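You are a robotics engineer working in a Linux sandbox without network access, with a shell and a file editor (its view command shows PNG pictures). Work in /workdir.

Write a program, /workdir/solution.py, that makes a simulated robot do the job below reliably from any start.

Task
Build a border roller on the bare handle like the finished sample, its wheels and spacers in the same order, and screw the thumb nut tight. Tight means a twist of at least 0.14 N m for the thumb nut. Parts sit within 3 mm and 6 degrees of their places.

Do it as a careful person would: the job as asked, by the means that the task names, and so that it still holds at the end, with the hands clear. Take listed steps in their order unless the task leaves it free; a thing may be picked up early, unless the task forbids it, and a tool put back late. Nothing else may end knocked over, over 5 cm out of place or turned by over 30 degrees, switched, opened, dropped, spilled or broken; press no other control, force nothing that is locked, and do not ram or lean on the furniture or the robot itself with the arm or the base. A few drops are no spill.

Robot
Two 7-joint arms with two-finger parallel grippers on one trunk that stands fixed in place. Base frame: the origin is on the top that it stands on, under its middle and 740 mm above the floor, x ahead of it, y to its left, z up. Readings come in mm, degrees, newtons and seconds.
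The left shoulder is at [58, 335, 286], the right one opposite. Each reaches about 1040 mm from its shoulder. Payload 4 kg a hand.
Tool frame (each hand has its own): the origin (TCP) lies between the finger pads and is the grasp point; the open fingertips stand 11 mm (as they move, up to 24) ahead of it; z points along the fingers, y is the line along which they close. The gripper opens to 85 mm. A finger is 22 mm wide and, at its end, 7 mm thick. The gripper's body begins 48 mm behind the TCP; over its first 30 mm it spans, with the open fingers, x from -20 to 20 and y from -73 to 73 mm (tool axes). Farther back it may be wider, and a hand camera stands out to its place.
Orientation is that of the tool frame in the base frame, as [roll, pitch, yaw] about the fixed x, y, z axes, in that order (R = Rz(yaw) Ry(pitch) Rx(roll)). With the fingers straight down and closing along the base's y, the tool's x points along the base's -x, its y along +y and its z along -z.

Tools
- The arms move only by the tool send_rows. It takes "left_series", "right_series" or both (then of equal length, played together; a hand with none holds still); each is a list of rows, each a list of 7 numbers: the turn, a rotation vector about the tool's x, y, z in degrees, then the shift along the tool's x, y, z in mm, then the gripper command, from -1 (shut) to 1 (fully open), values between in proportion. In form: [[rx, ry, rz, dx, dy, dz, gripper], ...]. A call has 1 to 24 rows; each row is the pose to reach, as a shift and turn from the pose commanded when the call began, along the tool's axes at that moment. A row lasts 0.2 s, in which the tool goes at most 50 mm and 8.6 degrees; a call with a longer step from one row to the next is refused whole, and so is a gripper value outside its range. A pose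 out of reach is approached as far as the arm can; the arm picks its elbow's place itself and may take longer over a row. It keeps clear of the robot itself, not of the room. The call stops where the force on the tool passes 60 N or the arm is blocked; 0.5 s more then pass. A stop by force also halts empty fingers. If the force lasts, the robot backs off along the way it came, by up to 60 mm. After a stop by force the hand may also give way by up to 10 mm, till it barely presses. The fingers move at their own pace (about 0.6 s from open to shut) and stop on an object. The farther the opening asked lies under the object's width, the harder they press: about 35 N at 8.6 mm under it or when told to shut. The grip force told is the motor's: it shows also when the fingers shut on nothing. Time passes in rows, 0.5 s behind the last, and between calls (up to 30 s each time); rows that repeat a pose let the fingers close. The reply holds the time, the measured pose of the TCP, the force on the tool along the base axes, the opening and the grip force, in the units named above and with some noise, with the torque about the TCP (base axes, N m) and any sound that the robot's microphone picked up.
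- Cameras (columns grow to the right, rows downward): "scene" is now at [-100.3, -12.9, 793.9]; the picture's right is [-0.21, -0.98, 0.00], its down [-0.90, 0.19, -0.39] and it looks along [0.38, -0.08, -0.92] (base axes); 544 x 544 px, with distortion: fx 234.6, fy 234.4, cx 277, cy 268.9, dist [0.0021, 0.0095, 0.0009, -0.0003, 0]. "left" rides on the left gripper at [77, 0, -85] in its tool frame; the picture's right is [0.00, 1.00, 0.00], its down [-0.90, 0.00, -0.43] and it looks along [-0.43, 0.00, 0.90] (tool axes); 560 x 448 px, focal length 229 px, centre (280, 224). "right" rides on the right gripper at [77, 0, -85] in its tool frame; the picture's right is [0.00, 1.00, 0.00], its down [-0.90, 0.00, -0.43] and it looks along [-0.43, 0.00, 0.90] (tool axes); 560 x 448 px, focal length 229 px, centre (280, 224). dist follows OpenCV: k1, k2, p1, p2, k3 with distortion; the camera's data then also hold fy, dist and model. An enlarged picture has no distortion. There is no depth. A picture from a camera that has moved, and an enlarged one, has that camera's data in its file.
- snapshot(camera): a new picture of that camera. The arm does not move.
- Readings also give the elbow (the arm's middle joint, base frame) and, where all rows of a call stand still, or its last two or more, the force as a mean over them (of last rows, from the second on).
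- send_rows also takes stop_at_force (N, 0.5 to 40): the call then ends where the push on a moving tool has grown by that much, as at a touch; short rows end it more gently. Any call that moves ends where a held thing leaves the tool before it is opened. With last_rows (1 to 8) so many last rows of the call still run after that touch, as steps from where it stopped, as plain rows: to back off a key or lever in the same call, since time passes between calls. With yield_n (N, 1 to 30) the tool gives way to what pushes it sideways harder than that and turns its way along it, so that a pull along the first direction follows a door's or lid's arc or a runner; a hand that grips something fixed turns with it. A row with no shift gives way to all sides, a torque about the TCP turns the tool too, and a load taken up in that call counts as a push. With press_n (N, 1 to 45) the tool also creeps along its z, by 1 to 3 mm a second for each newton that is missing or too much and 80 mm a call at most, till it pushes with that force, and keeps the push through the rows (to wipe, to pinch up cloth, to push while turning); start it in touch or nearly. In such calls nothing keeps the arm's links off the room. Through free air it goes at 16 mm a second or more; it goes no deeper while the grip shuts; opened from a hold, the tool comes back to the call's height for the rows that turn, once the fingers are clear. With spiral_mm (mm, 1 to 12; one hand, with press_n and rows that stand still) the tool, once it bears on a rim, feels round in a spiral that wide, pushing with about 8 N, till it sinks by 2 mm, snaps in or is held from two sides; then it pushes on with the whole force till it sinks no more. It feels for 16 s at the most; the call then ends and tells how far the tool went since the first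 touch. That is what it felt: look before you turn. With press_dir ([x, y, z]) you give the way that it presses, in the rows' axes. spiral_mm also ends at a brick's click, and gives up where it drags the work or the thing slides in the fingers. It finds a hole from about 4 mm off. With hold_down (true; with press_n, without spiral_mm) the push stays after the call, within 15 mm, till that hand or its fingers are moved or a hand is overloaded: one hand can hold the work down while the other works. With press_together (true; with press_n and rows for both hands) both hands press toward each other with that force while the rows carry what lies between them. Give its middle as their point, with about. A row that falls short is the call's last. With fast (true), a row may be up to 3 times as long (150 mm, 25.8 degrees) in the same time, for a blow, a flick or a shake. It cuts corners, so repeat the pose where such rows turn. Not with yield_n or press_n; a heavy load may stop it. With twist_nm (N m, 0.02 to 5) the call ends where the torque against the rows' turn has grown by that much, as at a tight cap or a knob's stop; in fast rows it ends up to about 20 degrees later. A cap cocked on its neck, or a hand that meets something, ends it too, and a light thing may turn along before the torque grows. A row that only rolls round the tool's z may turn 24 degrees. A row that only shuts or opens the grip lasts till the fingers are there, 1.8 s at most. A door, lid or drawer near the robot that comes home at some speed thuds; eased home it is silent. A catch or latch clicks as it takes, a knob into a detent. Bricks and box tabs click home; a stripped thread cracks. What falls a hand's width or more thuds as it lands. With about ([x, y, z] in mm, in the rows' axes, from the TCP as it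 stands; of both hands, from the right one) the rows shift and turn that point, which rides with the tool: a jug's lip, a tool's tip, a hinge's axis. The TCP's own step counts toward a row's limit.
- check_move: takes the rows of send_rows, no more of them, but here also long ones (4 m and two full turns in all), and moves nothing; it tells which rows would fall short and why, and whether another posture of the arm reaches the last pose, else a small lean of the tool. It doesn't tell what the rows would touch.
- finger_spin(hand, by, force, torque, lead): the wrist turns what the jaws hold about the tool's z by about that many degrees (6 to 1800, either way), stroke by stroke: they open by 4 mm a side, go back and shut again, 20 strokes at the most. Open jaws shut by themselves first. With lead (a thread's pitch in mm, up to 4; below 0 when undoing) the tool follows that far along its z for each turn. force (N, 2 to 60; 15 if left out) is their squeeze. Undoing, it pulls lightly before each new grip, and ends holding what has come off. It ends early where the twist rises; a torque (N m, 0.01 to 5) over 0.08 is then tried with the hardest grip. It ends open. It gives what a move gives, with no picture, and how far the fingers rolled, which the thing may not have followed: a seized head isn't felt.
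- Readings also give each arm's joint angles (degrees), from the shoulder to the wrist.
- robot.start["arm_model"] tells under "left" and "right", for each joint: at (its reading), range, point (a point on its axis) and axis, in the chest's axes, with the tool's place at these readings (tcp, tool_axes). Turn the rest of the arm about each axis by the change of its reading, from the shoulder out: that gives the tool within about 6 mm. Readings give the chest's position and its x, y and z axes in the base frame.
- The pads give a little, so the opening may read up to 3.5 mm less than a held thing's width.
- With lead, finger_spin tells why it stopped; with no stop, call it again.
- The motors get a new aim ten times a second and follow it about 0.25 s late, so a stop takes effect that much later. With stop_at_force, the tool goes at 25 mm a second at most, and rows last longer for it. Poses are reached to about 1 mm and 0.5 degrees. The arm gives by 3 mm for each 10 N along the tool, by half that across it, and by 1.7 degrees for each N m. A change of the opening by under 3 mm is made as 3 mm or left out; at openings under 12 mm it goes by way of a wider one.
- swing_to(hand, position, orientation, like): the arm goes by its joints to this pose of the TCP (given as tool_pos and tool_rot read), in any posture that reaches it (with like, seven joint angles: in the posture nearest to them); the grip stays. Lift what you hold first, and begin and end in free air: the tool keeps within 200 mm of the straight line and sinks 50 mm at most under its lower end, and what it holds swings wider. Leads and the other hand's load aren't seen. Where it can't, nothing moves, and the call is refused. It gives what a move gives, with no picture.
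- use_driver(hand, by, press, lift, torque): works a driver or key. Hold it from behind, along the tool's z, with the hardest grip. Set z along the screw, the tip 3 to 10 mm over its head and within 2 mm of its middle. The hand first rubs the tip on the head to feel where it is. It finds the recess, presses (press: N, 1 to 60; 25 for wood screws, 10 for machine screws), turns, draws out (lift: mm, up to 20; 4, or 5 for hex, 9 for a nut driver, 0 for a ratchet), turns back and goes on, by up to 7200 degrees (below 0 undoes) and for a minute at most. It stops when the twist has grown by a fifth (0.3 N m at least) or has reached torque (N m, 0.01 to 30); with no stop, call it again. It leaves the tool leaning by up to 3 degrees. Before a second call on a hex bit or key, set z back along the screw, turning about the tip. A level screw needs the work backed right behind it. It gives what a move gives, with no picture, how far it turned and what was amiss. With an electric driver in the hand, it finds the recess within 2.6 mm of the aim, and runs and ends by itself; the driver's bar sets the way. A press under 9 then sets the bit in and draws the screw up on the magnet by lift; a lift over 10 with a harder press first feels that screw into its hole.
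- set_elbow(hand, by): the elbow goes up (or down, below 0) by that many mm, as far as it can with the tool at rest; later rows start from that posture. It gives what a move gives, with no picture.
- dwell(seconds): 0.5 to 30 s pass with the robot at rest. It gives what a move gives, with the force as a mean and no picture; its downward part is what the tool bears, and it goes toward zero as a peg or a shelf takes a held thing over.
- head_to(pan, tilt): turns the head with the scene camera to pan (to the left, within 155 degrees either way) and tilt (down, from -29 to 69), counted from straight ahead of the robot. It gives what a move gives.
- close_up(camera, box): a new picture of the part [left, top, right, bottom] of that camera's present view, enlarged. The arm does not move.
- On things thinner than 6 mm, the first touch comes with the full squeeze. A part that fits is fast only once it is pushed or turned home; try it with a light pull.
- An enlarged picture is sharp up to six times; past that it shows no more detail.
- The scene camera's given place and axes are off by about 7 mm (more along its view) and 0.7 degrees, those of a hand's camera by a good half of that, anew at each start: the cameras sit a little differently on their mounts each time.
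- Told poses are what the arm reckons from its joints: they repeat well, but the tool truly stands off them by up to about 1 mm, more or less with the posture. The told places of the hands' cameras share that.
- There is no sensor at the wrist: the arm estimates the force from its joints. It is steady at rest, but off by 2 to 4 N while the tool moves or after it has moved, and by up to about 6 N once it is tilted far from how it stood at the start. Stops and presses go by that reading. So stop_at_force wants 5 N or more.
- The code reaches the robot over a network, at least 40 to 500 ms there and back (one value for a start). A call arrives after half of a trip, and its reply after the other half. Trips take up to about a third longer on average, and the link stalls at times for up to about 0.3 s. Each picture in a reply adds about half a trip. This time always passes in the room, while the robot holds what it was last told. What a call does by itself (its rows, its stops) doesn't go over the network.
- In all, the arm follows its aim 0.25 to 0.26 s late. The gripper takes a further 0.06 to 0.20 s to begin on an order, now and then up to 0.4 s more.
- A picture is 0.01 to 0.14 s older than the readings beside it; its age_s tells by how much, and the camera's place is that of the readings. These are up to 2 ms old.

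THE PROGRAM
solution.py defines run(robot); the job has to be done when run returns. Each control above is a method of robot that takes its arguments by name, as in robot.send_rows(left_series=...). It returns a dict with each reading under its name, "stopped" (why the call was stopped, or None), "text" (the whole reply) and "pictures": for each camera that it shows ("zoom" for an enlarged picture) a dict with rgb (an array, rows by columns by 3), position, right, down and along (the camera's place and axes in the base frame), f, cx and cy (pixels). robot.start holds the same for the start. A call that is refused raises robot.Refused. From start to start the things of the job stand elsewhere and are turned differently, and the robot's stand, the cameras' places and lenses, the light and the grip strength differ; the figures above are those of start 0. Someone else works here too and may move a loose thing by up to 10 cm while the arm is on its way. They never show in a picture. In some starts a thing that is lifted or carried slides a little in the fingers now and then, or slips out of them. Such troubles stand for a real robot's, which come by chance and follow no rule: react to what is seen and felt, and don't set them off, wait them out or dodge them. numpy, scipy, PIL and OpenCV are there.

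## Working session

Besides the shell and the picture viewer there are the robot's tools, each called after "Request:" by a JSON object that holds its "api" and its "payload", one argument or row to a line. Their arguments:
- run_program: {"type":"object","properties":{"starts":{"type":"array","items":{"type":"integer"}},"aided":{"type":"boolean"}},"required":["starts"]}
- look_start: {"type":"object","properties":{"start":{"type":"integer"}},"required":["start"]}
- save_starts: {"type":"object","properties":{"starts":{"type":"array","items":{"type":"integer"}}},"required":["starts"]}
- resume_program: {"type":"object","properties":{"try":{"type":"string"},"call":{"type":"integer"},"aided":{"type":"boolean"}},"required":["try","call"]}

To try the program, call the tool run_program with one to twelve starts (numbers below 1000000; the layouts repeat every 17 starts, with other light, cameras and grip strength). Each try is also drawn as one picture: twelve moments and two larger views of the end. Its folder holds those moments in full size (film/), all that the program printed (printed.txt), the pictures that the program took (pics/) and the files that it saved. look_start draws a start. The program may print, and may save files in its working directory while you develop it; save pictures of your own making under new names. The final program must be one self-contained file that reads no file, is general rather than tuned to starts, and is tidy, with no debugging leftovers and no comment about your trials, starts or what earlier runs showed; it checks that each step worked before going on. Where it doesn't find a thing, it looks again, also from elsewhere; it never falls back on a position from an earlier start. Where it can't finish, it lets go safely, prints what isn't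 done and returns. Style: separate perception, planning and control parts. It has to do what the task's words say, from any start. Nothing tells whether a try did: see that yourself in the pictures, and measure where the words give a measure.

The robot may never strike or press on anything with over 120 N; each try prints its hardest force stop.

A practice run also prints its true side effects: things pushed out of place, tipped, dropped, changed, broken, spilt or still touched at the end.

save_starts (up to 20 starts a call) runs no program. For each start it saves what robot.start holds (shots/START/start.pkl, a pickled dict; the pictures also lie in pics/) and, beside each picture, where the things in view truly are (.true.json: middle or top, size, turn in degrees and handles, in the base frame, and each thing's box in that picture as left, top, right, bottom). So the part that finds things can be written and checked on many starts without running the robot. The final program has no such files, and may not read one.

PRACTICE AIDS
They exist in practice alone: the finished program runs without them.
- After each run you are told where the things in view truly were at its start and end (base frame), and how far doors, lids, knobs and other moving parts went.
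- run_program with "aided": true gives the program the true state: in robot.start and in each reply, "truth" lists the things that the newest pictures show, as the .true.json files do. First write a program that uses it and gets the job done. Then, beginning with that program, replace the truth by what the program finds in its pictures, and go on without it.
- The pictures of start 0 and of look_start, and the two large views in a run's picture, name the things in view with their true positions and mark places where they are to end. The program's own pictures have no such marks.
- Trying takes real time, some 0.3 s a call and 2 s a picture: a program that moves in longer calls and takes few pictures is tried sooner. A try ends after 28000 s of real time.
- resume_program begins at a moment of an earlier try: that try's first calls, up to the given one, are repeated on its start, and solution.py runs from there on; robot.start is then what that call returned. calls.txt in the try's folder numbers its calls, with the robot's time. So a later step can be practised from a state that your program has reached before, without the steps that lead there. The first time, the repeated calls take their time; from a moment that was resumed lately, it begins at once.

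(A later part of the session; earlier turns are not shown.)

```bash
cd /workdir && cat src/45_plans.py; cat dev/edge.py
```

```text
# ----------------------------------------------------------------------------
# Planning: grasps, places and routes
# ----------------------------------------------------------------------------

CROSSING_HEIGHT = 116.0    # whatever stays above this clears an upright axle and the sample
FINGERS_DOWN = np.diag([-1.0, 1.0, -1.0])


@dataclass
class Option:
    """A way to do something: where the tool works, where it comes in from, and what that costs."""
    cost: float
    pose: Pose
    entry: Pose
    opening: float = FULL_OPENING

    @property
    def stations(self):
        return [lifted(self.entry, hand_spheres(self.opening), CROSSING_HEIGHT), self.entry, self.pose]


def aiming(point, offset, R):
    """The tool pose with these axes that has the point at this offset in its own frame."""
    return Pose(point - R @ offset, R)


def bulk(things):
    drums = [(thing.pose.along(z0), radius, z1 - z0) for thing in things for z0, z1, radius in thing.kind.drums]
    boxes = [(thing.pose, *box) for thing in things if thing.kind.has_grip for box in (GRIP_BOX, TANG_BOX)]
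    return Obstacles(boxes, drums)


def ground(board):
    table = (Pose(), (-2000, -2000, -50), (2000, 2000, 0))
    return Obstacles([table, (board, (*-BOARD_HALF, -5), (*BOARD_HALF, BOARD_TOP))])


def load_spheres(kind, pose):
    """Spheres (x, y, z, radius) that cover a thing in this pose."""
    balls = []
    for z0, z1, radius in kind.drums:
        half = (z1 - z0) / 2
        if half < radius:
            balls += [(*point, half) for point in ring(z0 + half, radius - half, 12)]
        else:
            balls += [(0, 0, z, radius) for z in np.linspace(z0 + radius, z1 - radius, 8)]
    if kind.has_grip:
        balls += [(x, y, 10, 10) for x in range(30, 145, 10) for y in (-3, 3)]
    balls = np.array(balls, float)
    return np.column_stack([pose.to_world(balls[:, :3]), balls[:, 3]])


def backed_off(tool, way, balls, obstacles, gap, most):
    """How far the tool has to move along a direction to leave a gap to the obstacles; infinite if over most."""
    steps = np.arange(0, most, 0.5)
    centres = tool.to_world(balls[:, :3]) + steps[:, None, None] * way
    clear = (obstacles.distance(centres) - balls[:, 3]).min(1) > gap
    return steps[clear.argmax()] if clear.any() else np.inf


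def pinches(frames, leans, width, span, floor):
    """Options to shut along the y of each (cost, frame), with the fingertips as far down its z as the floor allows.

    The thing's sides reach from the frame's origin up to span.
    """
    options = []
    for spare, extra in ((18, 0), (9, 1.5)):
        tips = np.vstack([hand_spheres(width), hand_spheres(width + spare)])
        tips = tips[tips[:, 2] > 0]
        for (cost, frame), lean in itertools.product(frames, leans):
            R = FINGERS_DOWN @ turn((0, 1, 0), lean)
            tool = frame @ Pose(R @ [6 * np.sign(lean), 0, -fingertip(width)], R)
            rise = backed_off(tool, frame.axis, tips, floor, 0.5, span - 4.5)
            if tool.axis[2] < -0.5 and np.isfinite(rise):
                tool = tool.shifted(rise * frame.axis)
                shallow = max(0, 8 - span + rise)
                options.append(Option(cost + extra + abs(lean) / 6 + shallow, tool, tool.along(-40), width + spare))
    return options


def grasps(thing, floor):
    """The ways to take a thing; one that has fallen over is taken as nearly from its top as can be."""
    kind, pose = thing.kind, thing.pose
    leans = (0, 10, -10, 20, -20, 28, -28)
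    if kind.has_grip:
        frames = [((x - 63) / 10, (pose @ Pose((x, 0, 2))).spun(a)) for x in (63, 75, 90) for a in (0, 180)]
        return pinches(frames, leans, kind.width, 16, floor)
    if pose.lying:
        base, span = Pose(pose.along(max(kind.height - 18, kind.height / 2)).p - 7 * UP), 12
        spins = bearing(pose.axis) + np.array([0, 180])
    else:
        foot = {CORE: kind.height - 26, WHEEL: 3.0, NUT: 3.0}.get(kind, -1.0)
        base, span = thing.head_up.along(foot), kind.height - foot
        spins = np.arange(0, 360, kind.period) + kind.period / 2 - 90 if kind.flats else np.arange(0, 360, 15)
    frames = [(0, base.spun(a)) for a in spins]
    if pose.tilt < 45:
        return pinches(frames, leans, kind.width, span, floor)
    options = pinches(frames, range(-50, 51, 10), kind.width, span, floor)
    for option in options:
        option.cost += angle_between(-option.pose.axis, thing.facing(-option.pose.axis).axis) / 2
    return options


def holds(handle, floor):
    """The ways to hold the handle by the end of its grip, leaning away from the axle."""
    return [option for side in (1, -1) for option in pinches(
        [((125 - x) / 30, (handle.pose @ Pose((x, 0, 4))).spun(90 - 90 * side)) for x in (125, 110, 95)],
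        side * np.array([20, 30, 40]), handle.kind.width, 14, floor)]


def lookouts(thing):
    """Tool poses over a thing from which the camera sees it well."""
    tools = [aiming(thing.middle, (aside, 0, 130), tool_facing(-UP, yaw))
             for aside in (0, -40) for yaw in range(0, 360, 30)]
    return [Option(0, tool, tool) for tool in tools]


def in_sight(options, eye, thing, others):
    """The options, dearer where other things would hide the thing from the camera on the way in."""
    share = np.linspace(0.15, 1, 12)
    for option in options:
        line = thing.middle + share[:, None] * ((option.entry @ eye).p - thing.middle)
        option.cost += np.clip((thing.kind.rim[1] * (1 - share) - others.distance(line)).max() / 3, 0, 6)
    return options


def sweep(handle):
    """The room that a hand needs to turn the nut."""
    return Obstacles(drums=[(handle.pose.along(z), radius, 300) for z, radius in ((85, 40), (115, 70), (175, 104))])


def lifted(pose, balls, height):
    """The pose raised till none of the tool's spheres is under the height."""
    lowest = (pose.to_world(balls[:, :3])[:, 2] - balls[:, 3]).min()
    return pose.shifted(max(0.0, height - lowest) * UP)


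def crowding(gap, least, ample):
    """The cost of coming this near to something."""
    return np.where(gap < least, np.inf, 5 * np.maximum(0, 1 - gap / ample) ** 2)


def wary(options, doubted):
    """The options, dearer where they are like tool poses that have led to trouble."""
    for option, pose in itertools.product(options, doubted):
        option.cost += 4 * (np.linalg.norm(option.pose.p - pose.p) < 30 and option.pose.angle_to(pose) < 25)
    return options


def cheapest_first(options):
    return sorted((option for option in options if np.isfinite(option.cost)), key=lambda option: option.cost)


def choose(options, hand, width, floor, things, surroundings, batch=40):
    """The best option that the hand can carry out with a thing of this width, or None.

    floor, things and surroundings are obstacles: the first may be skimmed, the last is the robot itself.
    """
    for option in options:
        balls, shut = hand_spheres(option.opening), hand_spheres(width)
        way = option.stations + straight_path([option.entry, option.pose], step=15)
        option.cost += (crowding(min(floor.clearance([option.pose], b)[0] for b in (balls, shut)), 0.0, 0.5)
                        + crowding(things.clearance(way, balls).min(), 1.5, 8)
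                        + crowding(surroundings.clearance(way, balls).min(), 4, 25)
                        + hand.pose.angle_to(option.pose) / 120)
    options = cheapest_first(options)
    for first in range(0, len(options), batch):
        some = options[first:first + batch]
        stations = [pose for option in some for pose in option.stations]
        for option, strain in zip(some, hand.linkage.postures(stations, surroundings)[1].reshape(len(some), -1)):
            option.cost += strain.max()
        if cheapest_first(some):
            return cheapest_first(some)[0]
    return None


def routes(start, goal, balls, height):
    """Paths of rows from start to goal that cross above a height: the direct one, then detours."""
    high = [lifted(pose, balls, height) for pose in (start, goal)]
    rotation = Rotation.from_matrix(goal.R @ start.R.T).as_rotvec(degrees=True)
    middle = (high[0].p + high[1].p) / 2
    halfway = Rotation.from_rotvec(rotation / 2, degrees=True).as_matrix() @ start.R
    turns = [halfway] + ([turn(UP, 180) @ halfway] if abs(rotation[2]) > 90 else [])
    for R, aside in itertools.product(turns, (0, 70, 140)):
        across = straight_path([high[0], Pose(middle + [aside, 0, 0], R), high[1]], step=40, turn_step=7.5)
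        yield straight_path([start, high[0]]) + [lifted(pose, balls, height) for pose in across] + [goal]


def free_places(board, kind, obstacles, yaws, margin=12.0):
    """Upright poses on the board for a thing, each with the room that is left round it."""
    balls = load_spheres(kind, Pose())
    steps = [np.arange(-half + 30, half - 29, 15) for half in BOARD_HALF]
    poses = [Pose(board.to_world([u, v, BOARD_TOP])).spun(yaw) for u, v, yaw in itertools.product(*steps, yaws)]
    on_board = [(np.abs(board.to_local(pose.to_world(balls[:, :3]))[:, :2]) + balls[:, 3:] < BOARD_HALF - margin).all()
                for pose in poses]
    poses = list(itertools.compress(poses, on_board))
    return list(zip(poses, obstacles.clearance(poses, balls)))


def handle_lies_well(board, pose, shoulder, slack=0.0):
    """Whether a handle lies flat on the board, its grip toward the holding arm but not too near that arm's shoulder."""
    ends = board.to_local(pose.to_world([[0, 0, 0], [110, 0, 0]]))[:, :2]
    wrist = pose.to_world([250, 0, 0]) - shoulder
    return (pose.tilt < 2 and (np.abs(ends) < BOARD_HALF - 18 + slack).all() and abs(pose.p[0] - 380) < 110 + slack
            and abs(pose.yaw + 118) < 58 + slack and np.hypot(*wrist[:2]) > 268 - slack)


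def handle_places(board, handle, obstacles, shoulder, away=0.0, most=24):
    """(cost, pose) for the roomiest and nearest places where the handle would lie well, at least so far away."""
    places = [(np.linalg.norm(pose.p - handle.pose.p) / 100 + max(0, 45 - room) / 6
               + max(0, 110 - obstacles.distance(pose.along(60).p)) / 10 + abs(board.to_local(pose.p)[1]) / 30, pose)
              for pose, room in free_places(board, handle.kind, obstacles, range(-165, -69, 10), margin=4)
              if room > 8 and handle_lies_well(board, pose, shoulder, slack=-8)
              and np.linalg.norm((pose.p - handle.pose.p)[:2]) >= away]
    return sorted(places, key=lambda place: place[0])[:most]


def part_places(board, load, near, obstacles, shoulder, most=8):
    """(cost, pose) for roomy places near a point for a held part: upright, or else lying, top away from the arm."""
    kind = load.kind
    spots = [(np.linalg.norm(pose.p - near) / 100 + max(0, 60 - room) / 6 + max(0, 280 - pose.p[0]) / 30
              + abs(board.to_local(pose.p)[1]) / 40, pose)
             for pose, room in free_places(board, kind, obstacles, [0], margin=20) if room > 20]
    across = bearing(load.pose.R[1]) - 90
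    places = []
    for (cost, spot), yaw in itertools.product(sorted(spots, key=lambda spot: spot[0])[:most], range(0, 360, 30)):
        places.append((cost, spot.spun(yaw)))
        if load.pose.tilt < 135 and heading(yaw) @ (spot.p - shoulder) > 0:
            lying = Pose(spot.p + kind.rim[1] * UP - kind.height / 2 * heading(yaw), on_its_side(kind, yaw))
            way_back = spot.p + np.outer([60, 100, 140], heading(yaw) + UP)
            hindrance = max(0, 100 - obstacles.distance(way_back).min()) / 3
            places += [(cost + 20 + hindrance, lying.spun(a - across)) for a in (0, 180)]
    return places


def released(tool, width, obstacles, gap=0.8):
    """The tool's pose, raised till the hand is clear of the obstacles."""
    return tool.shifted(min(60, backed_off(tool, UP, hand_spheres(width), obstacles, gap, 60)) * UP)


def holds_well(load):
    """Whether a part, posed in the tool frame, is held so that it can go on the axle."""
    lean = 180 - load.pose.tilt
    return lean < 3.5 and abs(load.pose.p[0]) < 1.8 if load.kind is NUT else lean < 33


def followed(tool, before, thing):
    """A tool pose that was meant for a thing's former pose, moved along with the thing."""
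    spin = bearing(thing.pose.R.T @ before.R[:, 0])
    twin = thing.pose if thing.kind.has_grip else thing.pose.spun(spin - wrap(spin, thing.kind.period))
    moved = twin @ before.inverse() @ tool
    return moved.shifted((tool.p - moved.p)[2] * UP) if max(before.tilt, twin.tilt) < 2 else moved



# practice only: stands rings on edge, to try the recovery
def _edge(self,kind):
    hand=self.hand; part=min((t for t in self.loose if t.kind is kind),key=lambda t:abs(t.pose.p[0]-380))
    g0=globals()['grasps']
    def g(thing,floor):
        fr=[(0,thing.pose.along(-1).spun(a)) for a in np.arange(0,360,15)]
        return pinches(fr,(48,),kind.width,kind.height+4,floor)
    globals()['grasps']=g
    try: self.pick(part)
    finally: globals()['grasps']=g0
    self.look_in_hand()
    places=[(c,p) for c,p in part_places(self.board,hand.load,hand.pose.p,bulk(self.things()),hand.linkage.shoulder) if p.tilt>80]
    t=self.put_down(places); log('ON EDGE',kind.name,t.middle,t.pose.tilt)
    self.edge=t
def _refetch(self):
    t=self.edge
    self.to_fit.insert(0,t)
    lp=self.loose_part
    self.loose_part=lambda w: best_of(x for x in self.loose if same_part(x,w) and np.linalg.norm(x.middle-t.middle)<70 or (x.kind is w.kind and x.pose.lying))
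    try:
        self.hand.rise(); self.fetch(t); log('FETCHED'); self.look_in_hand(); self.set_aside()
    finally: del self.loose_part; self.to_fit.pop(0)
def _build(self):
    self.persist(self.study)
    for kind in RINGS:
        try:
            _edge(self,kind)
            self.persist(_refetch,self)
        except Trouble as e: log('FAILED',kind.name,e); print('FAILED',kind.name,e); self.free_hands()
    raise Trouble('end of test')
Job.build=_build
ATTEMPTS=3
```

```bash
cd /workdir && cat src/50_control.py; cat dev/show.py; ls runs/028_start2 runs/028_start2/* | head -40
```

```text
# ----------------------------------------------------------------------------
# Control
# ----------------------------------------------------------------------------

SWING_SAG = 50.0
LOAD_SAG = 8.0     # a load may slide down in the fingers
TOUCH = 7.0        # N


class Trouble(Exception):
    """A step did not work out."""


class Rig:
    """The robot, its two hands and its latest readings."""

    def __init__(self, robot):
        self.robot, self.readings = robot, robot.start
        self.left, self.right = Hand(self, 'left'), Hand(self, 'right')

    def call(self, control, **arguments):
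        try:
            reply = getattr(self.robot, control)(**arguments)
        except self.robot.Refused as refusal:
            raise Trouble(f'{control} was refused: {refusal}') from None
        if 'left_tool_pos' in reply:
            self.readings = reply
        return reply

    def close_up(self, camera, box, mount=Pose()):
        box = [int(round(x)) for x in box]
        return View(self.call('close_up', camera=camera, box=box)['pictures']['zoom'], mount)

    def look_ahead(self, pan, tilt):
        self.call('head_to', pan=pan, tilt=tilt)
        size = np.array(self.robot.start['pictures']['scene']['rgb'].shape[1::-1])
        return self.close_up('scene', [*(0.2 * size), *(0.8 * size)])


class Hand:
    """One arm with its gripper and its camera."""

    def __init__(self, rig, name):
        self.rig, self.name = rig, name
        self.linkage = Linkage(rig.robot.start, name)
        self.aim = self.pose
        self.opening = FULL_OPENING
        self.load = None    # the held thing, with its pose in the tool frame
        self.mount = Pose()
        self._lens = View(rig.robot.start['pictures'][name])
        self._eye = self.pose.inverse() @ self._lens.told

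    def _read(self, what):
        return self.rig.readings[f'{self.name}_{what}']

    @property
    def pose(self):
        rotation = Rotation.from_euler('xyz', self._read('tool_rot'), degrees=True)
        return Pose(self._read('tool_pos'), rotation.as_matrix())

    @property
    def joints(self):
        return np.array(self._read('joint angles'), float)

    @property
    def width(self):
        return float(self._read('grip_width'))

    @property
    def eye(self):
        """The camera's pose in the tool frame."""
        return self._eye @ self.mount

    @property
    def surroundings(self):
        """The rest of the robot."""
        other = self.rig.right if self is self.rig.left else self.rig.left
        return TRUNK + other.linkage.bulk(other.joints)

    @property
    def spheres(self):
        balls = hand_spheres(min(self.width, FULL_OPENING))
        return np.vstack([balls, load_spheres(self.load.kind, self.load.pose)]) if self.load else balls

    def _send(self, poses, **options):
        """Plays the poses as rows; returns why the hand stopped early, or None."""
        steps = [self.aim.inverse() @ pose for pose in poses]
        rows = [[*Rotation.from_matrix(step.R).as_rotvec(degrees=True), *step.p, 2 * self.opening / FULL_OPENING - 1]
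                for step in steps]
        stopped = self.rig.call('send_rows', **{f'{self.name}_series': np.array(rows).tolist()}, **options)['stopped']
        # The joints stick and slip round their aim, so a small miss is only partly believed.
        astray = stopped or 'press_n' in options or self.miss(poses[-1]) > 2.5
        self.aim = self.pose if astray else poses[-1].toward(self.pose, 0.3)
        return stopped

    def use(self, control, **arguments):
        """Runs one of the robot's own motions; returns its reply."""
        reply = self.rig.call(control, hand=self.name, **arguments)
        self.aim = self.pose
        return reply

    def move(self, *waypoints, step=45.0, **options):
        """Goes straight through the waypoints; returns why it stopped early, or None."""
        path = straight_path([self.aim, *waypoints], step)
        for first in range(0, len(path), 24):
            stopped = self._send(path[first:first + 24], **options)
            if stopped:
                return stopped
        return None

    def go(self, *waypoints, step=45.0):
        """Moves through free air, and makes sure that the hand got there."""
        for attempt in range(3):
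            stopped = self.move(*waypoints[-1 if attempt else 0:], step=step)
            self.check_load()
            if stopped:
                raise Trouble(f'the {self.name} hand was {stopped}')
            if self.miss(waypoints[-1]) < 2.5:
                return
        raise Trouble(f'the {self.name} hand fell short of its goal')

    def miss(self, goal):
        """How far the hand is from a pose, in mm; a degree counts as one."""
        return max(np.linalg.norm(self.pose.p - goal.p), self.pose.angle_to(goal))

    def grip(self, opening):
        self.opening = float(np.clip(opening, 0, FULL_OPENING))
        self._send([self.aim] * 3)

    @property
    def has_load(self):
        return self.load is not None and self.width > self.load.kind.width - 6

    def check_load(self):
        if self.load and not self.has_load:
            lost, self.load = self.load, None
            raise Trouble(f'the {lost.kind.name} slipped out of the fingers')

    def let_go(self):
        self.grip(self.load.kind.width + 16)
        self.load = None

    def lower_and_let_go(self):
        """Feels straight down till the load rests on something, and leaves it there."""
        self.move(self.aim.shifted(-self.aim.p[2] * UP), step=5, stop_at_force=TOUCH)
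        self.let_go()

    def rise(self):
        """Goes straight up, to above the things on the table."""
        above = lifted(self.aim, self.spheres, CROSSING_HEIGHT)
        if self.miss(above) > 3:
            self.go(above, step=20)

    def unwind(self):
        """Rises, and rolls the wrist back from the end of its range."""
        self.rise()
        wound = self.joints[6] - np.clip(self.joints[6], -120, 120)
        if wound:
            self.go(self.aim.spun(-wound * self.linkage.roll_sense))

    def spin(self, degrees, pitch, torque):
        """Screws what is between the fingers clockwise and ends open; returns whether it resisted with this torque."""
        self.load = None
        for _ in range(8):
            reply = self.use('finger_spin', by=float(np.clip(degrees, 20, 1800)), lead=pitch, torque=torque)
            self.opening = self.width
            degrees -= reply.get('fingers rolled', 0)
            if reply['stopped'] or degrees < 20:
                break
        return 'twist' in (reply['stopped'] or '')

    def route(self, goal, then=(), height=CROSSING_HEIGHT):
        """A path of rows to the goal that suits the arm, also for the poses that come after; or None."""
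        balls, surroundings = self.spheres, self.surroundings
        least = min(12.0, surroundings.clearance([self.pose, goal], balls).min() - 1)
        for path in routes(self.pose, goal, balls, height + LOAD_SAG * bool(self.load)):
            if surroundings.clearance(path, balls).min() > least:
                track = self.linkage.follow(self.joints, path + straight_path([goal, *then]))
                if track is not None and np.isfinite(self.linkage.strain(track, surroundings)).all():
                    return path
        return None

    def way_up(self, pose):
        """Waypoints from a pose up to where the hand is free to swing, with its fingers down."""
        level = Pose(pose.p, shortest_turn(pose.axis, -UP) @ pose.R)
        return [lifted(pose, self.spheres, CROSSING_HEIGHT + LOAD_SAG),
                lifted(level, self.spheres, CROSSING_HEIGHT + SWING_SAG)]

    def swing(self, goal, then=()):
        """Goes by the joints to over the goal, in the best posture for the last pose; returns the way down."""
        way = [*then[::-1], goal, *self.way_up(goal)]
        joints, _ = self.linkage.postures(way[:1], self.surroundings)
        track = self.linkage.follow(joints[0], straight_path(way))
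        if track is None or not np.isfinite(self.linkage.strain(track, self.surroundings)).all():
            raise Trouble(f'the {self.name} hand cannot reach {np.round(goal.p)}')
        self.move(*self.way_up(self.pose))
        self.use('swing_to', position=way[-1].p.tolist(), like=np.degrees(track[-1]).tolist(),
                 orientation=Rotation.from_matrix(way[-1].R).as_euler('xyz', degrees=True).tolist())
        self.check_load()
        return [way[-2], goal]

    def travel(self, goal, then=(), height=CROSSING_HEIGHT):
        """Takes the hand over the things on the table to a pose, ready to go on through the poses in then."""
        self.go(*(self.route(goal, then, height) or self.swing(goal, then)))

    def fingers(self, width):
        """(shape, pose) of the two fingers as they hold a thing of this width."""
        return [(FINGER, self.pose @ Pose((0, side * (width / 2 + 3.5), fingertip(self.width)))) for side in (-1, 1)]

    def look(self, point, half):
        """An enlarged picture that reaches half (mm) round the point."""
        lens = self._lens
        lens.camera = self.pose @ self.eye
        reach = np.clip(half * lens.scale(point) / lens.size[1], 1 / 13, 1 / 2) * lens.size
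        middle = np.clip(lens.project(point) + 0.5, reach, lens.size - reach)
        return self.rig.close_up(self.name, [*(middle - reach), *(middle + reach)], self.mount)


exec(open('/workdir/dev/lib.py').read())
# show.py tag-regex cols W run...
import re
tag,cols,W=sys.argv[1],int(sys.argv[2]),int(sys.argv[3]); ims=[];lb=[]
for r in sys.argv[4:]:
    for f in sorted(glob.glob(f'runs/{r}/z*.pkl')):
        pic,rd,tr,t=loadz(f)
        if re.search(tag,f[-8:-4]+' '+t): ims.append(pic['rgb'][:,:,::-1]); lb.append(f[5:-4].replace('start','')+' '+t)
sheet(ims,cols,W=W,H=W*4//5,labels=lb)
runs/028_start2/calls.txt
runs/028_start2/film.png
runs/028_start2/log.txt
runs/028_start2/printed.txt
runs/028_start2/solution.py
runs/028_start2/z0003.pkl
runs/028_start2/z0005.pkl
runs/028_start2/z0007.pkl
runs/028_start2/z0009.pkl
runs/028_start2/z0011.pkl
runs/028_start2/z0013.pkl
runs/028_start2/z0015.pkl
runs/028_start2/z0017.pkl
runs/028_start2/z0019.pkl
runs/028_start2/z0021.pkl
runs/028_start2/z0023.pkl
runs/028_start2/z0025.pkl
runs/028_start2/z0027.pkl
runs/028_start2/z0029.pkl
runs/028_start2/z0031.pkl
runs/028_start2/z0036.pkl
runs/028_start2/z0043.pkl
runs/028_start2/z0045.pkl
runs/028_start2/z0047.pkl
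runs/028_start2/z0049.pkl
runs/028_start2/z0051.pkl
runs/028_start2/z0053.pkl
runs/028_start2/z0055.pkl
runs/028_start2/z0057.pkl
runs/028_start2/z0059.pkl
runs/028_start2/z0061.pkl
runs/028_start2/z0063.pkl
runs/028_start2/z0065.pkl
runs/028_start2/z0067.pkl
runs/028_start2/z0069.pkl
runs/028_start2/z0071.pkl
runs/028_start2/z0073.pkl
runs/028_start2/z0075.pkl
runs/028_start2/z0077.pkl
runs/028_start2/z0079.pkl
```

```bash
cd /workdir && grep -E "ON EDGE|TROUBLE|FAILED|FETCHED|again|option|^stock|^   " runs/028_start2/log.txt | cut -c1-170 | sed -n 1,140p
```

```text
stock 
   sample 0.79 [440.9 222.7  56.5] t0 y45 None 
   handle 0.73 [296.7  77.8  54. ] t0 y46 None 
   spacer 0.78 [633.3 221.4  12.5] t0 y12 [64.  69.  70.5] 
   wheel 0.80 [501.2 113.2  15. ] t0 y15 [176. 112. 138.] 
   thumb nut 0.92 [464.4  63.7  15. ] t0 y35 [125.  103.   33.5] 
   wheel 0.76 [387.  -39.6  15. ] t0 y38 [167.  151.5  59. ] 
   core 0.88 [263.2   2.   40.3] t0 y20 [138. 148. 142.] 
   spacer 0.73 [ 292.1 -110.9   12.5] t0 y86 [56.  62.5 65.5] 
   end collar 0.92 [ 176.4 -198.8   12.5] t0 y0 [140.  152.  157.5] 
   wheel 0.79 [ 130.5 -131.8   15. ] t0 y1 [ 50.  103.5  74. ]
option 8.7 [391.19 -29.11  29.77] lean 48 yaw 68 open 71
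# 29 close_up left again wheel
again wheel (0.83, array([386.34, -39.17,   7.99]), 0.0, 38.6)
option 8.0 [390.46 -28.64  29.76] lean 48 yaw 69 open 71
# 31 close_up left again wheel
again wheel (0.85, array([386.52, -39.29,   7.45]), 0.2, 38.7)
option 23.9 [380.76  -2.09  45.41] lean 42 yaw 90 open 69
ON EDGE wheel [380.63  13.68  33.98] 90.0
stock 
   sample 0.79 [440.9 222.7  56.5] t0 y45 None 
   handle 0.71 [296.7  77.8  54. ] t0 y46 None 
   spacer 0.77 [632.6 221.7  12.5] t0 y13 [65.  69.5 72. ] 
   wheel 0.79 [500.9 113.5  15. ] t0 y14 [195. 126. 154.] 
   thumb nut 0.91 [464.1  63.9  15. ] t0 y5 [148.  124.   41.5] 
   core 0.87 [263.2   2.4  40.3] t0 y21 [143.5 153.  148. ] 
   spacer 0.74 [ 291.9 -111.    12.5] t0 y86 [55.5 61.  64. ] 
   end collar 0.91 [ 176.4 -199.    12.5] t0 y4 [159.  174.  179.5] 
   wheel 0.76 [ 130.5 -131.9   15. ] t0 y2 [ 54.  111.   79.5]
stock 
   sample 0.79 [440.9 222.7  56.5] t0 y45 None 
   handle 0.65 [296.5  77.6  54. ] t0 y46 None 
   spacer 0.74 [633.1 221.7  12.5] t0 y12 [61.5 66.5 68.5] 
   wheel 0.80 [500.7 113.2  15. ] t0 y15 [183.  118.5 144.5] 
   thumb nut 0.88 [464.3  63.7  15. ] t0 y5 [154.5 132.   45.5] 
   core 0.87 [263.3   1.9  40.3] t0 y18 [159. 169. 164.] 
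   spacer 0.74 [ 291.7 -111.3   12.5] t0 y86 [56.  61.5 65.5] 
   end collar 0.90 [ 176.  -198.8   12.5] t0 y0 [140.  153.5 158.5] 
   wheel 0.80 [ 130.1 -131.6   15. ] t0 y1 [ 53.  109.5  77.5]
stock 
   sample 0.79 [440.9 222.7  56.5] t0 y45 None 
   handle 0.72 [296.4  78.1  54. ] t0 y45 None 
   spacer 0.75 [633.1 221.3  12.5] t0 y11 [60.5 65.  68. ] 
   wheel 0.80 [501.1 113.1  15. ] t0 y15 [173.  111.5 137.5] 
   thumb nut 0.86 [464.9  64.   15. ] t0 y5 [170.5 146.5  53. ] 
   core 0.84 [263.3   2.2  40.3] t0 y80 [138. 147. 143.] 
   spacer 0.76 [ 292.2 -111.3   12.5] t0 y86 [61.  67.5 71. ] 
   wheel 0.75 [ 130.3 -131.8   15. ] t0 y2 [ 51. 104.  75.] 
   end collar 0.87 [ 176.7 -198.8   12.5] t0 y-0 [184.5 202.  210. ]
TROUBLE the wheel is nowhere in sight
stock 
   sample 0.79 [440.9 222.7  56.5] t0 y45 None 
   handle 0.74 [296.6  77.6  54. ] t0 y46 None 
   spacer 0.76 [633.1 221.4  12.5] t0 y12 [62. 67. 69.] 
   wheel 0.80 [501.4 113.3  15. ] t0 y14 [167.5 108.  133.5] 
   thumb nut 0.91 [464.5  63.8  15. ] t0 y5 [127. 107.  35.] 
   spacer 0.73 [ 292.  -111.2   12.5] t0 y26 [59.5 65.5 68. ] 
   core 0.82 [263.6   2.1  40.3] t0 y20 [162.  172.  166.5] 
   end collar 0.90 [ 176.6 -198.7   12.5] t0 y-0 [158.5 173.  179.5] 
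   wheel 0.77 [ 130.8 -131.7   15. ] t0 y1 [ 54. 109.  78.]
stock 
   sample 0.79 [440.9 222.7  56.5] t0 y45 None 
   handle 0.73 [296.8  77.7  54. ] t0 y46 None 
   spacer 0.77 [632.9 221.4  12.5] t0 y11 [64.  68.5 72. ] 
   wheel 0.80 [501.3 113.1  15. ] t0 y15 [171.5 111.  136.5] 
   thumb nut 0.91 [464.4  63.6  15. ] t0 y5 [129.  109.5  35. ] 
   core 0.83 [263.6   2.3  40.3] t0 y20 [157.  166.5 161. ] 
   spacer 0.73 [ 292.  -111.    12.5] t0 y27 [56.  63.  66.5] 
   end collar 0.90 [ 176.3 -198.7   12.5] t0 y-0 [163.  178.5 184.5] 
   wheel 0.76 [ 130.5 -131.6   15. ] t0 y3 [ 56. 113.  81.]
stock 
   sample 0.79 [440.9 222.7  56.5] t0 y45 None 
   handle 0.65 [296.3  77.7  54. ] t0 y46 None 
   spacer 0.74 [633.3 221.3  12.5] t0 y11 [57. 61. 63.] 
   wheel 0.79 [500.9 113.1  15. ] t0 y15 [173.5 111.  137.5] 
   thumb nut 0.89 [464.6  63.7  15. ] t0 y5 [142.5 121.5  41. ] 
   core 0.88 [263.2   2.   40.3] t0 y18 [156. 166. 160.] 
   spacer 0.73 [ 291.6 -111.1   12.5] t0 y86 [54.  59.5 63.5] 
   end collar 0.90 [ 176.2 -198.8   12.5] t0 y0 [134.  146.5 151. ] 
   wheel 0.80 [ 130.4 -131.6   15. ] t0 y1 [ 49. 102.  73.]
stock 
   sample 0.79 [440.9 222.7  56.5] t0 y45 None 
   handle 0.66 [296.4  77.9  54. ] t0 y45 None 
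   spacer 0.75 [632.8 221.7  12.5] t0 y12 [69. 75. 78.] 
   wheel 0.82 [501.3 113.2  15. ] t0 y15 [189.5 122.5 150. ] 
   thumb nut 0.86 [464.7  63.9  15. ] t0 y34 [181.5 156.5  56.5] 
   core 0.85 [263.2   2.2  40.3] t0 y80 [146. 156. 151.] 
   spacer 0.73 [ 292.3 -111.    12.5] t0 y26 [64. 71. 75.] 
   wheel 0.75 [ 130.4 -131.5   15. ] t0 y2 [ 53. 109.  77.] 
   end collar 0.88 [ 176.4 -199.    12.5] t0 y-0 [195.  213.5 222.5]
TROUBLE the wheel is nowhere in sight
stock 
   sample 0.79 [440.9 222.7  56.5] t0 y45 None 
   handle 0.75 [296.7  77.7  54. ] t0 y46 None 
   spacer 0.77 [632.9 221.3  12.5] t0 y12 [63.5 68.5 71. ] 
   wheel 0.80 [501.2 113.4  15. ] t0 y15 [174.  112.5 138. ] 
   thumb nut 0.92 [464.3  63.9  15. ] t0 y35 [130.5 110.5  37. ] 
   core 0.83 [263.7   2.3  40.3] t0 y20 [150.5 160.  155. ] 
   spacer 0.74 [ 292.1 -111.    12.5] t0 y86 [54.  60.5 63.5] 
   end collar 0.90 [ 176.7 -198.7   12.5] t0 y0 [149. 162. 168.] 
   wheel 0.77 [ 130.9 -131.6   15. ] t0 y2 [ 50.5 103.   74. ]
stock 
   sample 0.79 [440.9 222.7  56.5] t0 y45 None 
   handle 0.74 [296.6  77.6  54. ] t0 y46 None 
   spacer 0.75 [633.  221.4  12.5] t0 y12 [61. 66. 69.] 
   wheel 0.79 [501.3 113.6  15. ] t0 y15 [172.  110.5 136. ] 
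   thumb nut 0.92 [464.4  64.1  15. ] t0 y35 [130.5 108.5  36. ] 
   spacer 0.73 [ 291.9 -111.1   12.5] t0 y26 [52.  58.  60.5] 
   core 0.83 [263.6   2.1  40.3] t0 y20 [145.  154.  149.5] 
   end collar 0.90 [ 176.3 -198.9   12.5] t0 y-0 [158.5 173.5 179. ] 
   wheel 0.77 [ 130.5 -131.8   15. ] t0 y1 [ 54.5 110.   79. ]
stock 
   sample 0.79 [440.9 222.7  56.5] t0 y45 None 
   handle 0.67 [296.6  77.8  54. ] t0 y46 None 
   spacer 0.74 [633.2 221.6  12.5] t0 y11 [62.5 67.  69.5] 
   wheel 0.81 [500.7 113.4  15. ] t0 y15 [174.5 112.5 137.5] 
   thumb nut 0.89 [464.4  63.8  15. ] t0 y5 [151.  128.5  44.5] 
   core 0.86 [263.5   2.2  40.3] t0 y80 [154. 164. 158.] 
   spacer 0.74 [ 291.9 -111.    12.5] t0 y85 [54.5 60.5 64. ] 
   end collar 0.91 [ 176.  -199.    12.5] t0 y0 [142.5 154.5 159.5] 
   wheel 0.81 [ 130.2 -131.8   15. ] t0 y1 [ 52.5 108.   77. ] 
   wheel 0.62 [379.7  13.4  33. ] t91 y-178 [82.  69.5 26. ]
option 29.8 [379.59  25.33  43.91] lean 50 yaw 90 open 71
# 144 close_up left again wheel
again wheel (0.8, array([378.74,   6.44,  33.06]), 89.9, -179.9)
option 29.1 [378.71  25.39  43.93] lean 50 yaw 90 open 71
# 146 close_up left again wheel
again wheel (0.78, array([379.16,   6.3 ,  32.77]), 89.9, -179.9)
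option 10.0 [364.85  -6.11  30.29] lean 40 yaw 60 open 69
option 0.3 [370.05   3.06  34.61] lean 0 yaw 60 open 71
# 157 close_up left again wheel
again wheel (0.84, array([370.14,   1.96,   8.  ]), 0.0, 30.4)
option 0.0 [370.14   1.96  31.63] lean 0 yaw 60 open 71
# 159 close_up left again wheel
again wheel (0.85, array([370.26,   2.12,   8.03]), 0.0, 30.2)
FETCHED
option 2.3 [370.04   2.74  32.34] lean 0 yaw 60 open 69
option 8.4 [ 302.14 -102.31   31.66] lean 48 yaw 40 open 52
# 170 close_up left again spacer
again spacer (0.8, array([ 291.15, -110.41,    8.  ]), 0.0, 85.4)
```

```bash
cd /workdir && for r in 028_start2 028_start16; do echo == $r; grep -E "ON EDGE|TROUBLE|FAILED|FETCHED|again|option| t(8|9|10)[0-9] y" runs/$r/log.txt | cut -c1-150 | sed -n '/ON EDGE spacer/,$p'; done
```

```text
== 028_start2
== 028_start16
ON EDGE spacer [534.13 168.54  24.94] 90.0
   spacer 0.63 [538.2 169.9  19.3] t89 y-151 [53.5 50.5 48.5]
option 35.3 [534.99 175.56  35.62] lean 30 yaw 119 open 52
# 122 close_up left again spacer
again spacer (0.47, array([522.05, 157.37,  20.46]), 89.6, -150.3)
option 34.6 [524.98 152.14  35.33] lean 40 yaw 119 open 52
# 124 close_up left again spacer
again spacer None
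TROUBLE the spacer is not where it was
   spacer 0.73 [537.2 168.4  20.3] t89 y30 [44.5 41.  37. ]
option 35.3 [533.91 174.08  36.6 ] lean 30 yaw 120 open 52
# 147 close_up left again spacer
again spacer (0.44, array([522.08, 157.28,  20.86]), 89.2, 30.3)
option 36.6 [525.06 152.09  35.76] lean 40 yaw 300 open 52
# 151 close_up left again spacer
again spacer None
TROUBLE the spacer is not where it was
   spacer 0.74 [538.4 168.6  18.9] t89 y31 [32.5 29.5 28. ]
option 35.2 [535.06 174.26  35.21] lean 30 yaw 121 open 52
# 195 close_up left again spacer
again spacer (0.48, array([521.05, 156.18,  18.6 ]), 89.8, 29.3)
option 38.2 [523.82 150.86  33.45] lean 40 yaw 117 open 52
# 197 close_up left again spacer
again spacer None
TROUBLE the spacer is not where it was
FAILED spacer the spacer is not where it was
option 9.0 [186.98  22.89  31.52] lean 48 yaw 30 open 54
# 200 close_up left again end collar
again end collar (0.93, array([174.84,  15.68,   8.  ]), 0.0, -0.0)
option 8.0 [186.33  22.31  31.52] lean 48 yaw 30 open 54
# 202 close_up left again end collar
again end collar (0.95, array([175.16,  15.36,   8.01]), 0.0, 1.2)
option 41.8 [ 189.86 -159.     39.69] lean 42 yaw 151 open 52
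ON EDGE end collar [ 173.19 -149.3    25.98] 90.0
TROUBLE the end collar is nowhere in sight
TROUBLE the end collar is nowhere in sight
TROUBLE the end collar is nowhere in sight
FAILED end collar the end collar is nowhere in sight
```

```bash
cd /workdir && grep -vE "close_up|send_rows|^   " runs/028_start2/log.txt | cut -c1-150 | tail -42; python3 dev/show.py '^01(2[0-9]|4[5-9]|5[0-2]|9[0-9]) again' 3 500 '028_start16'
```

```text
again wheel (0.8, array([378.74,   6.44,  33.06]), 89.9, -179.9)
option 29.1 [378.71  25.39  43.93] lean 50 yaw 90 open 71
again wheel (0.78, array([379.16,   6.3 ,  32.77]), 89.9, -179.9)
held 0.77 [ 4.36  0.31 21.55] [-36.87  -0.43 -43.86] was [ 3.93 -0.08 22.16] [-36.74  -0.28 -43.97]
option 10.0 [364.85  -6.11  30.29] lean 40 yaw 60 open 69
option 0.3 [370.05   3.06  34.61] lean 0 yaw 60 open 71
again wheel (0.84, array([370.14,   1.96,   8.  ]), 0.0, 30.4)
option 0.0 [370.14   1.96  31.63] lean 0 yaw 60 open 71
again wheel (0.85, array([370.26,   2.12,   8.03]), 0.0, 30.2)
FETCHED
held 0.83 [-0.32  0.22 24.36] [  0.08  -0.14 -57.3 ] was [-0.28 -0.03 23.97] [ -0.08  -0.2  -57.3 ]
option 2.3 [370.04   2.74  32.34] lean 0 yaw 60 open 69
option 8.4 [ 302.14 -102.31   31.66] lean 48 yaw 40 open 52
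again spacer (0.8, array([ 291.15, -110.41,    8.  ]), 0.0, 85.4)
option 8.0 [ 301.38 -101.71   31.66] lean 48 yaw 40 open 52
again spacer (0.83, array([ 273.8 , -109.02,    8.01]), 0.0, 24.4)
option 8.0 [ 284.19 -100.51   31.67] lean 48 yaw 39 open 52
again spacer None
FAILED spacer the spacer is not where it was
option 8.0 [ 185.38 -189.6    31.52] lean 48 yaw 45 open 54
again end collar (0.95, array([ 175.56, -198.31,    8.  ]), 0.0, -0.1)
option 8.0 [ 184.96 -188.95   31.52] lean 48 yaw 45 open 54
again end collar (0.94, array([ 175.33, -197.93,    8.  ]), 0.0, -0.1)
held 0.83 [-8.25  0.2  26.1 ] [ 42.64   0.07 -38.28] was [-8.85  0.   25.36] [ 42.72  -0.13 -38.19]
option 36.8 [ 230.34 -177.3    39.96] lean 42 yaw 180 open 52
ON EDGE end collar [ 211.26 -177.53   26.05] 90.0
stock 
stock 
option 29.0 [ 224.56 -178.2    36.88] lean 50 yaw 0 open 54
# 212 552.1 swing_to left  [255.0, -178.6, 177.0] [-180.0, -0.2, -179.9] F [0.7, -0.1, -3.4] T [0.13, 0.1, 0.08] w 85.1 0.0 q [51, 42, -33, 76, 23, 69
again end collar (0.79, array([ 205.77, -177.2 ,   25.72]), 90.0, 89.8)
option 28.4 [ 224.22 -177.24   38.26] lean 50 yaw 0 open 54
again end collar (0.82, array([ 205.79, -177.9 ,   25.76]), 90.0, 89.9)
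held 0.78 [ 2.75 -0.84 23.28] [-36.99  -0.19 -43.76] was [ 2.54 -0.31 22.74] [-36.98   0.13 -43.77]
option 16.6 [294.08 -85.4   32.06] lean 40 yaw 20 open 52
option 0.3 [306.55 -81.9   34.77] lean 0 yaw 15 open 54
again end collar (0.95, array([305.2 , -81.45,   8.01]), 0.0, -0.0)
option 0.0 [305.19 -81.45  32.26] lean 0 yaw 15 open 54
again end collar (0.96, array([305.47, -81.06,   8.  ]), 0.0, -2.3)
FETCHED
held 0.89 [-0.14 -0.63 23.25] [  0.48  -0.13 -57.3 ] was [-0.38  0.15 23.7 ] [  0.2  -0.2 -57.3]
option 5.5 [306.4  -81.23  31.76] lean 0 yaw 17 open 52
```

View /workdir/dev/m.png

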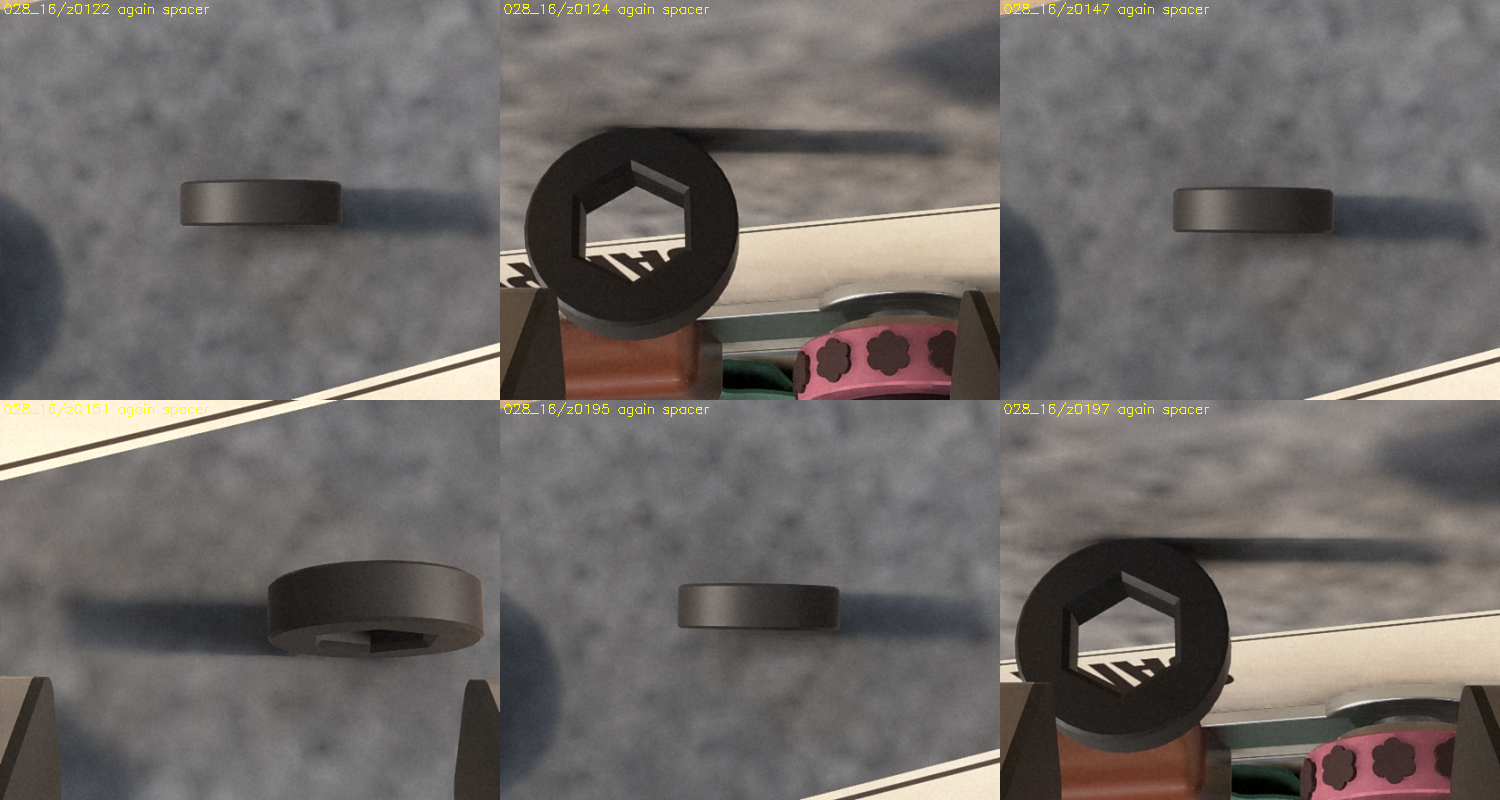

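```bash
cd /workdir && cat dev/lib.py; cat /tmp/n8.py; python3 dev/show.py '^02(0[6-9]|[1-4][0-9]) survey' 5 380 '028_start16'; grep -n "^board" runs/028_start16/log.txt
```

```text
import glob,pickle,sys,json,time,os
for _f in sorted(glob.glob('/workdir/src/*.py')): exec(compile(open(_f).read(),_f,'exec'))
np.set_printoptions(precision=2,suppress=True,linewidth=200)
def load(f): return pickle.load(open(f,'rb'))
def draw(view,items,up=1):
    im=np.clip(view.image,0,255).astype(np.uint8)[:,:,::-1].copy()
    if up>1: im=cv2.resize(im,None,fx=up,fy=up,interpolation=cv2.INTER_CUBIC)
    for k,(shape,pose) in enumerate(items):
        pts,_,w=view.outline(shape,pose)
        for u in view.project(pose.to_world(pts)):
            if np.abs(u).max()<5000: cv2.circle(im,tuple(np.round(((u+.5)*up-.5)*16).astype(int)),12,[(0,0,255),(255,255,0),(0,255,0)][k%3],-1,cv2.LINE_AA,4)
    return im
def sheet(ims,cols,f='/workdir/dev/m.png',W=None,H=None,labels=None):
    W=W or max(i.shape[1] for i in ims); H=H or max(i.shape[0] for i in ims); out=[]
    for k,im in enumerate(ims):
        s=min(W/im.shape[1],H/im.shape[0],1); im=cv2.resize(im,None,fx=s,fy=s,interpolation=cv2.INTER_AREA)
        c=np.zeros((H,W,3),np.uint8); c[:im.shape[0],:im.shape[1]]=im[:H,:W]
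        if labels: cv2.putText(c,str(labels[k]),(3,13),0,0.45,(0,255,255),1)
        out.append(c)
    while len(out)%cols: out.append(np.zeros((H,W,3),np.uint8))
    cv2.imwrite(f,np.vstack([np.hstack(out[i:i+cols]) for i in range(0,len(out),cols)]))
def loadz(f):
    pic,rd,truth,tag=load(f); pic=dict(pic); pic['rgb']=cv2.imdecode(pic['rgb'],1)[:,:,::-1]; return pic,rd,truth,tag
def log(*a): print(*[np.round(x,2) if isinstance(x,(np.ndarray,float)) else x for x in a])
def viewz(f):
    pic,rd,tr,tag=loadz(f); v=View(pic,Pose(*rd['mount'])); v.rd,v.truth,v.tag=rd,tr,tag; return v
def tool(v,h='left'): return Pose(v.rd[h+'_tool_pos'],Rotation.from_euler('xyz',v.rd[h+'_tool_rot'],degrees=True).as_matrix())
np.set_printoptions(legacy='1.25')
class FakeRobot:
    class Refused(Exception): pass
    def __init__(s,n): s.start=load(f'/workdir/shots/{n}/start.pkl')
def fake_job(run,n=None):
    """job with the readings of the last close-up of a run"""
    vs=[viewz(f) for f in sorted(glob.glob(f'/workdir/runs/{run}/z*.pkl'))]
    j=Job(FakeRobot(int(run.split('start')[1])%17)); v=vs[-1] if n is None else vs[n]
    j.rig.readings=v.rd; j.hand.mount=Pose(*vs[-1].rd['mount']); j.hand.aim=j.hand.pose; j.holder.aim=j.holder.pose
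    l=[l for l in open(f'/workdir/runs/{run}/log.txt') if l.startswith('board')][0].replace('[',' ').replace(']',' ').split()
    j.board=Pose([float(x) for x in l[1:4]]).spun(float(l[4]))
    return j,vs
exec(open('/workdir/dev/lib.py').read())
import re,multiprocessing as mp
def log(*a): pass
K={'core':CORE,'wheel':WHEEL,'spacer':SPACER,'end collar':COLLAR,'thumb nut':NUT,'sample':SAMPLE,'handle':roller([CORE,WHEEL,SPACER,WHEEL])}
def one(a):
    run,ids,st=a
    j,_=None,None
    l=[l for l in open(f'runs/{run}/log.txt') if l.startswith('board')][0].replace('[',' ').replace(']',' ').split()
    board=Pose([float(x) for x in l[1:4]]).spun(float(l[4]))
    known=[]
    for n,p,t,y in re.findall(r'   ([a-z ]+) [\d.]+ \[(.*?)\] t(\d+) y(-?\d+)',st):
        k=K[n]; known.append(Thing(k,Pose(np.array(p.split(),float)).spun(float(y)).along(-k.height/2)))
    out=[]
    for i in ids:
        v=viewz(f'runs/{run}/z{int(i):04d}.pkl'); v.board=board
        for kind in (WHEEL,SPACER,COLLAR):
            s=find_lying(v,kind,known)
            if s: out.append((f'{run[4:]} {i} {kind.name} {s.score:.2f} {s.middle.round()} {s.pose.tilt:.0f}',draw(v,[(kind.shape,s.pose)])))
    return out
T=[]
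for run in sorted(glob.glob('runs/027_*')+glob.glob('runs/022_*')):
    parts=open(f'{run}/log.txt').read().split('stock \n'); seen=set()
    for k in range(len(parts)-1,1,-1):
        ids=re.findall(r'# (\d+) close_up left survey',parts[k-1])[-5:]
        key=tuple((tool(viewz(f'{run}/z{int(ids[-1]):04d}.pkl')).p[:2]/20).round())
        if key not in seen: seen.add(key); T.append((run[5:],ids,parts[k].split('\n#')[0]))
print(len(T))
with mp.Pool(2) as p: R=sum(p.map(one,T),[])
for l,_ in R: print(l)
if R: sheet([i for _,i in R][:16],4,W=400,H=320,labels=[l for l,_ in R])
30:board [364.32  62.64  -0.04] 44.94
```

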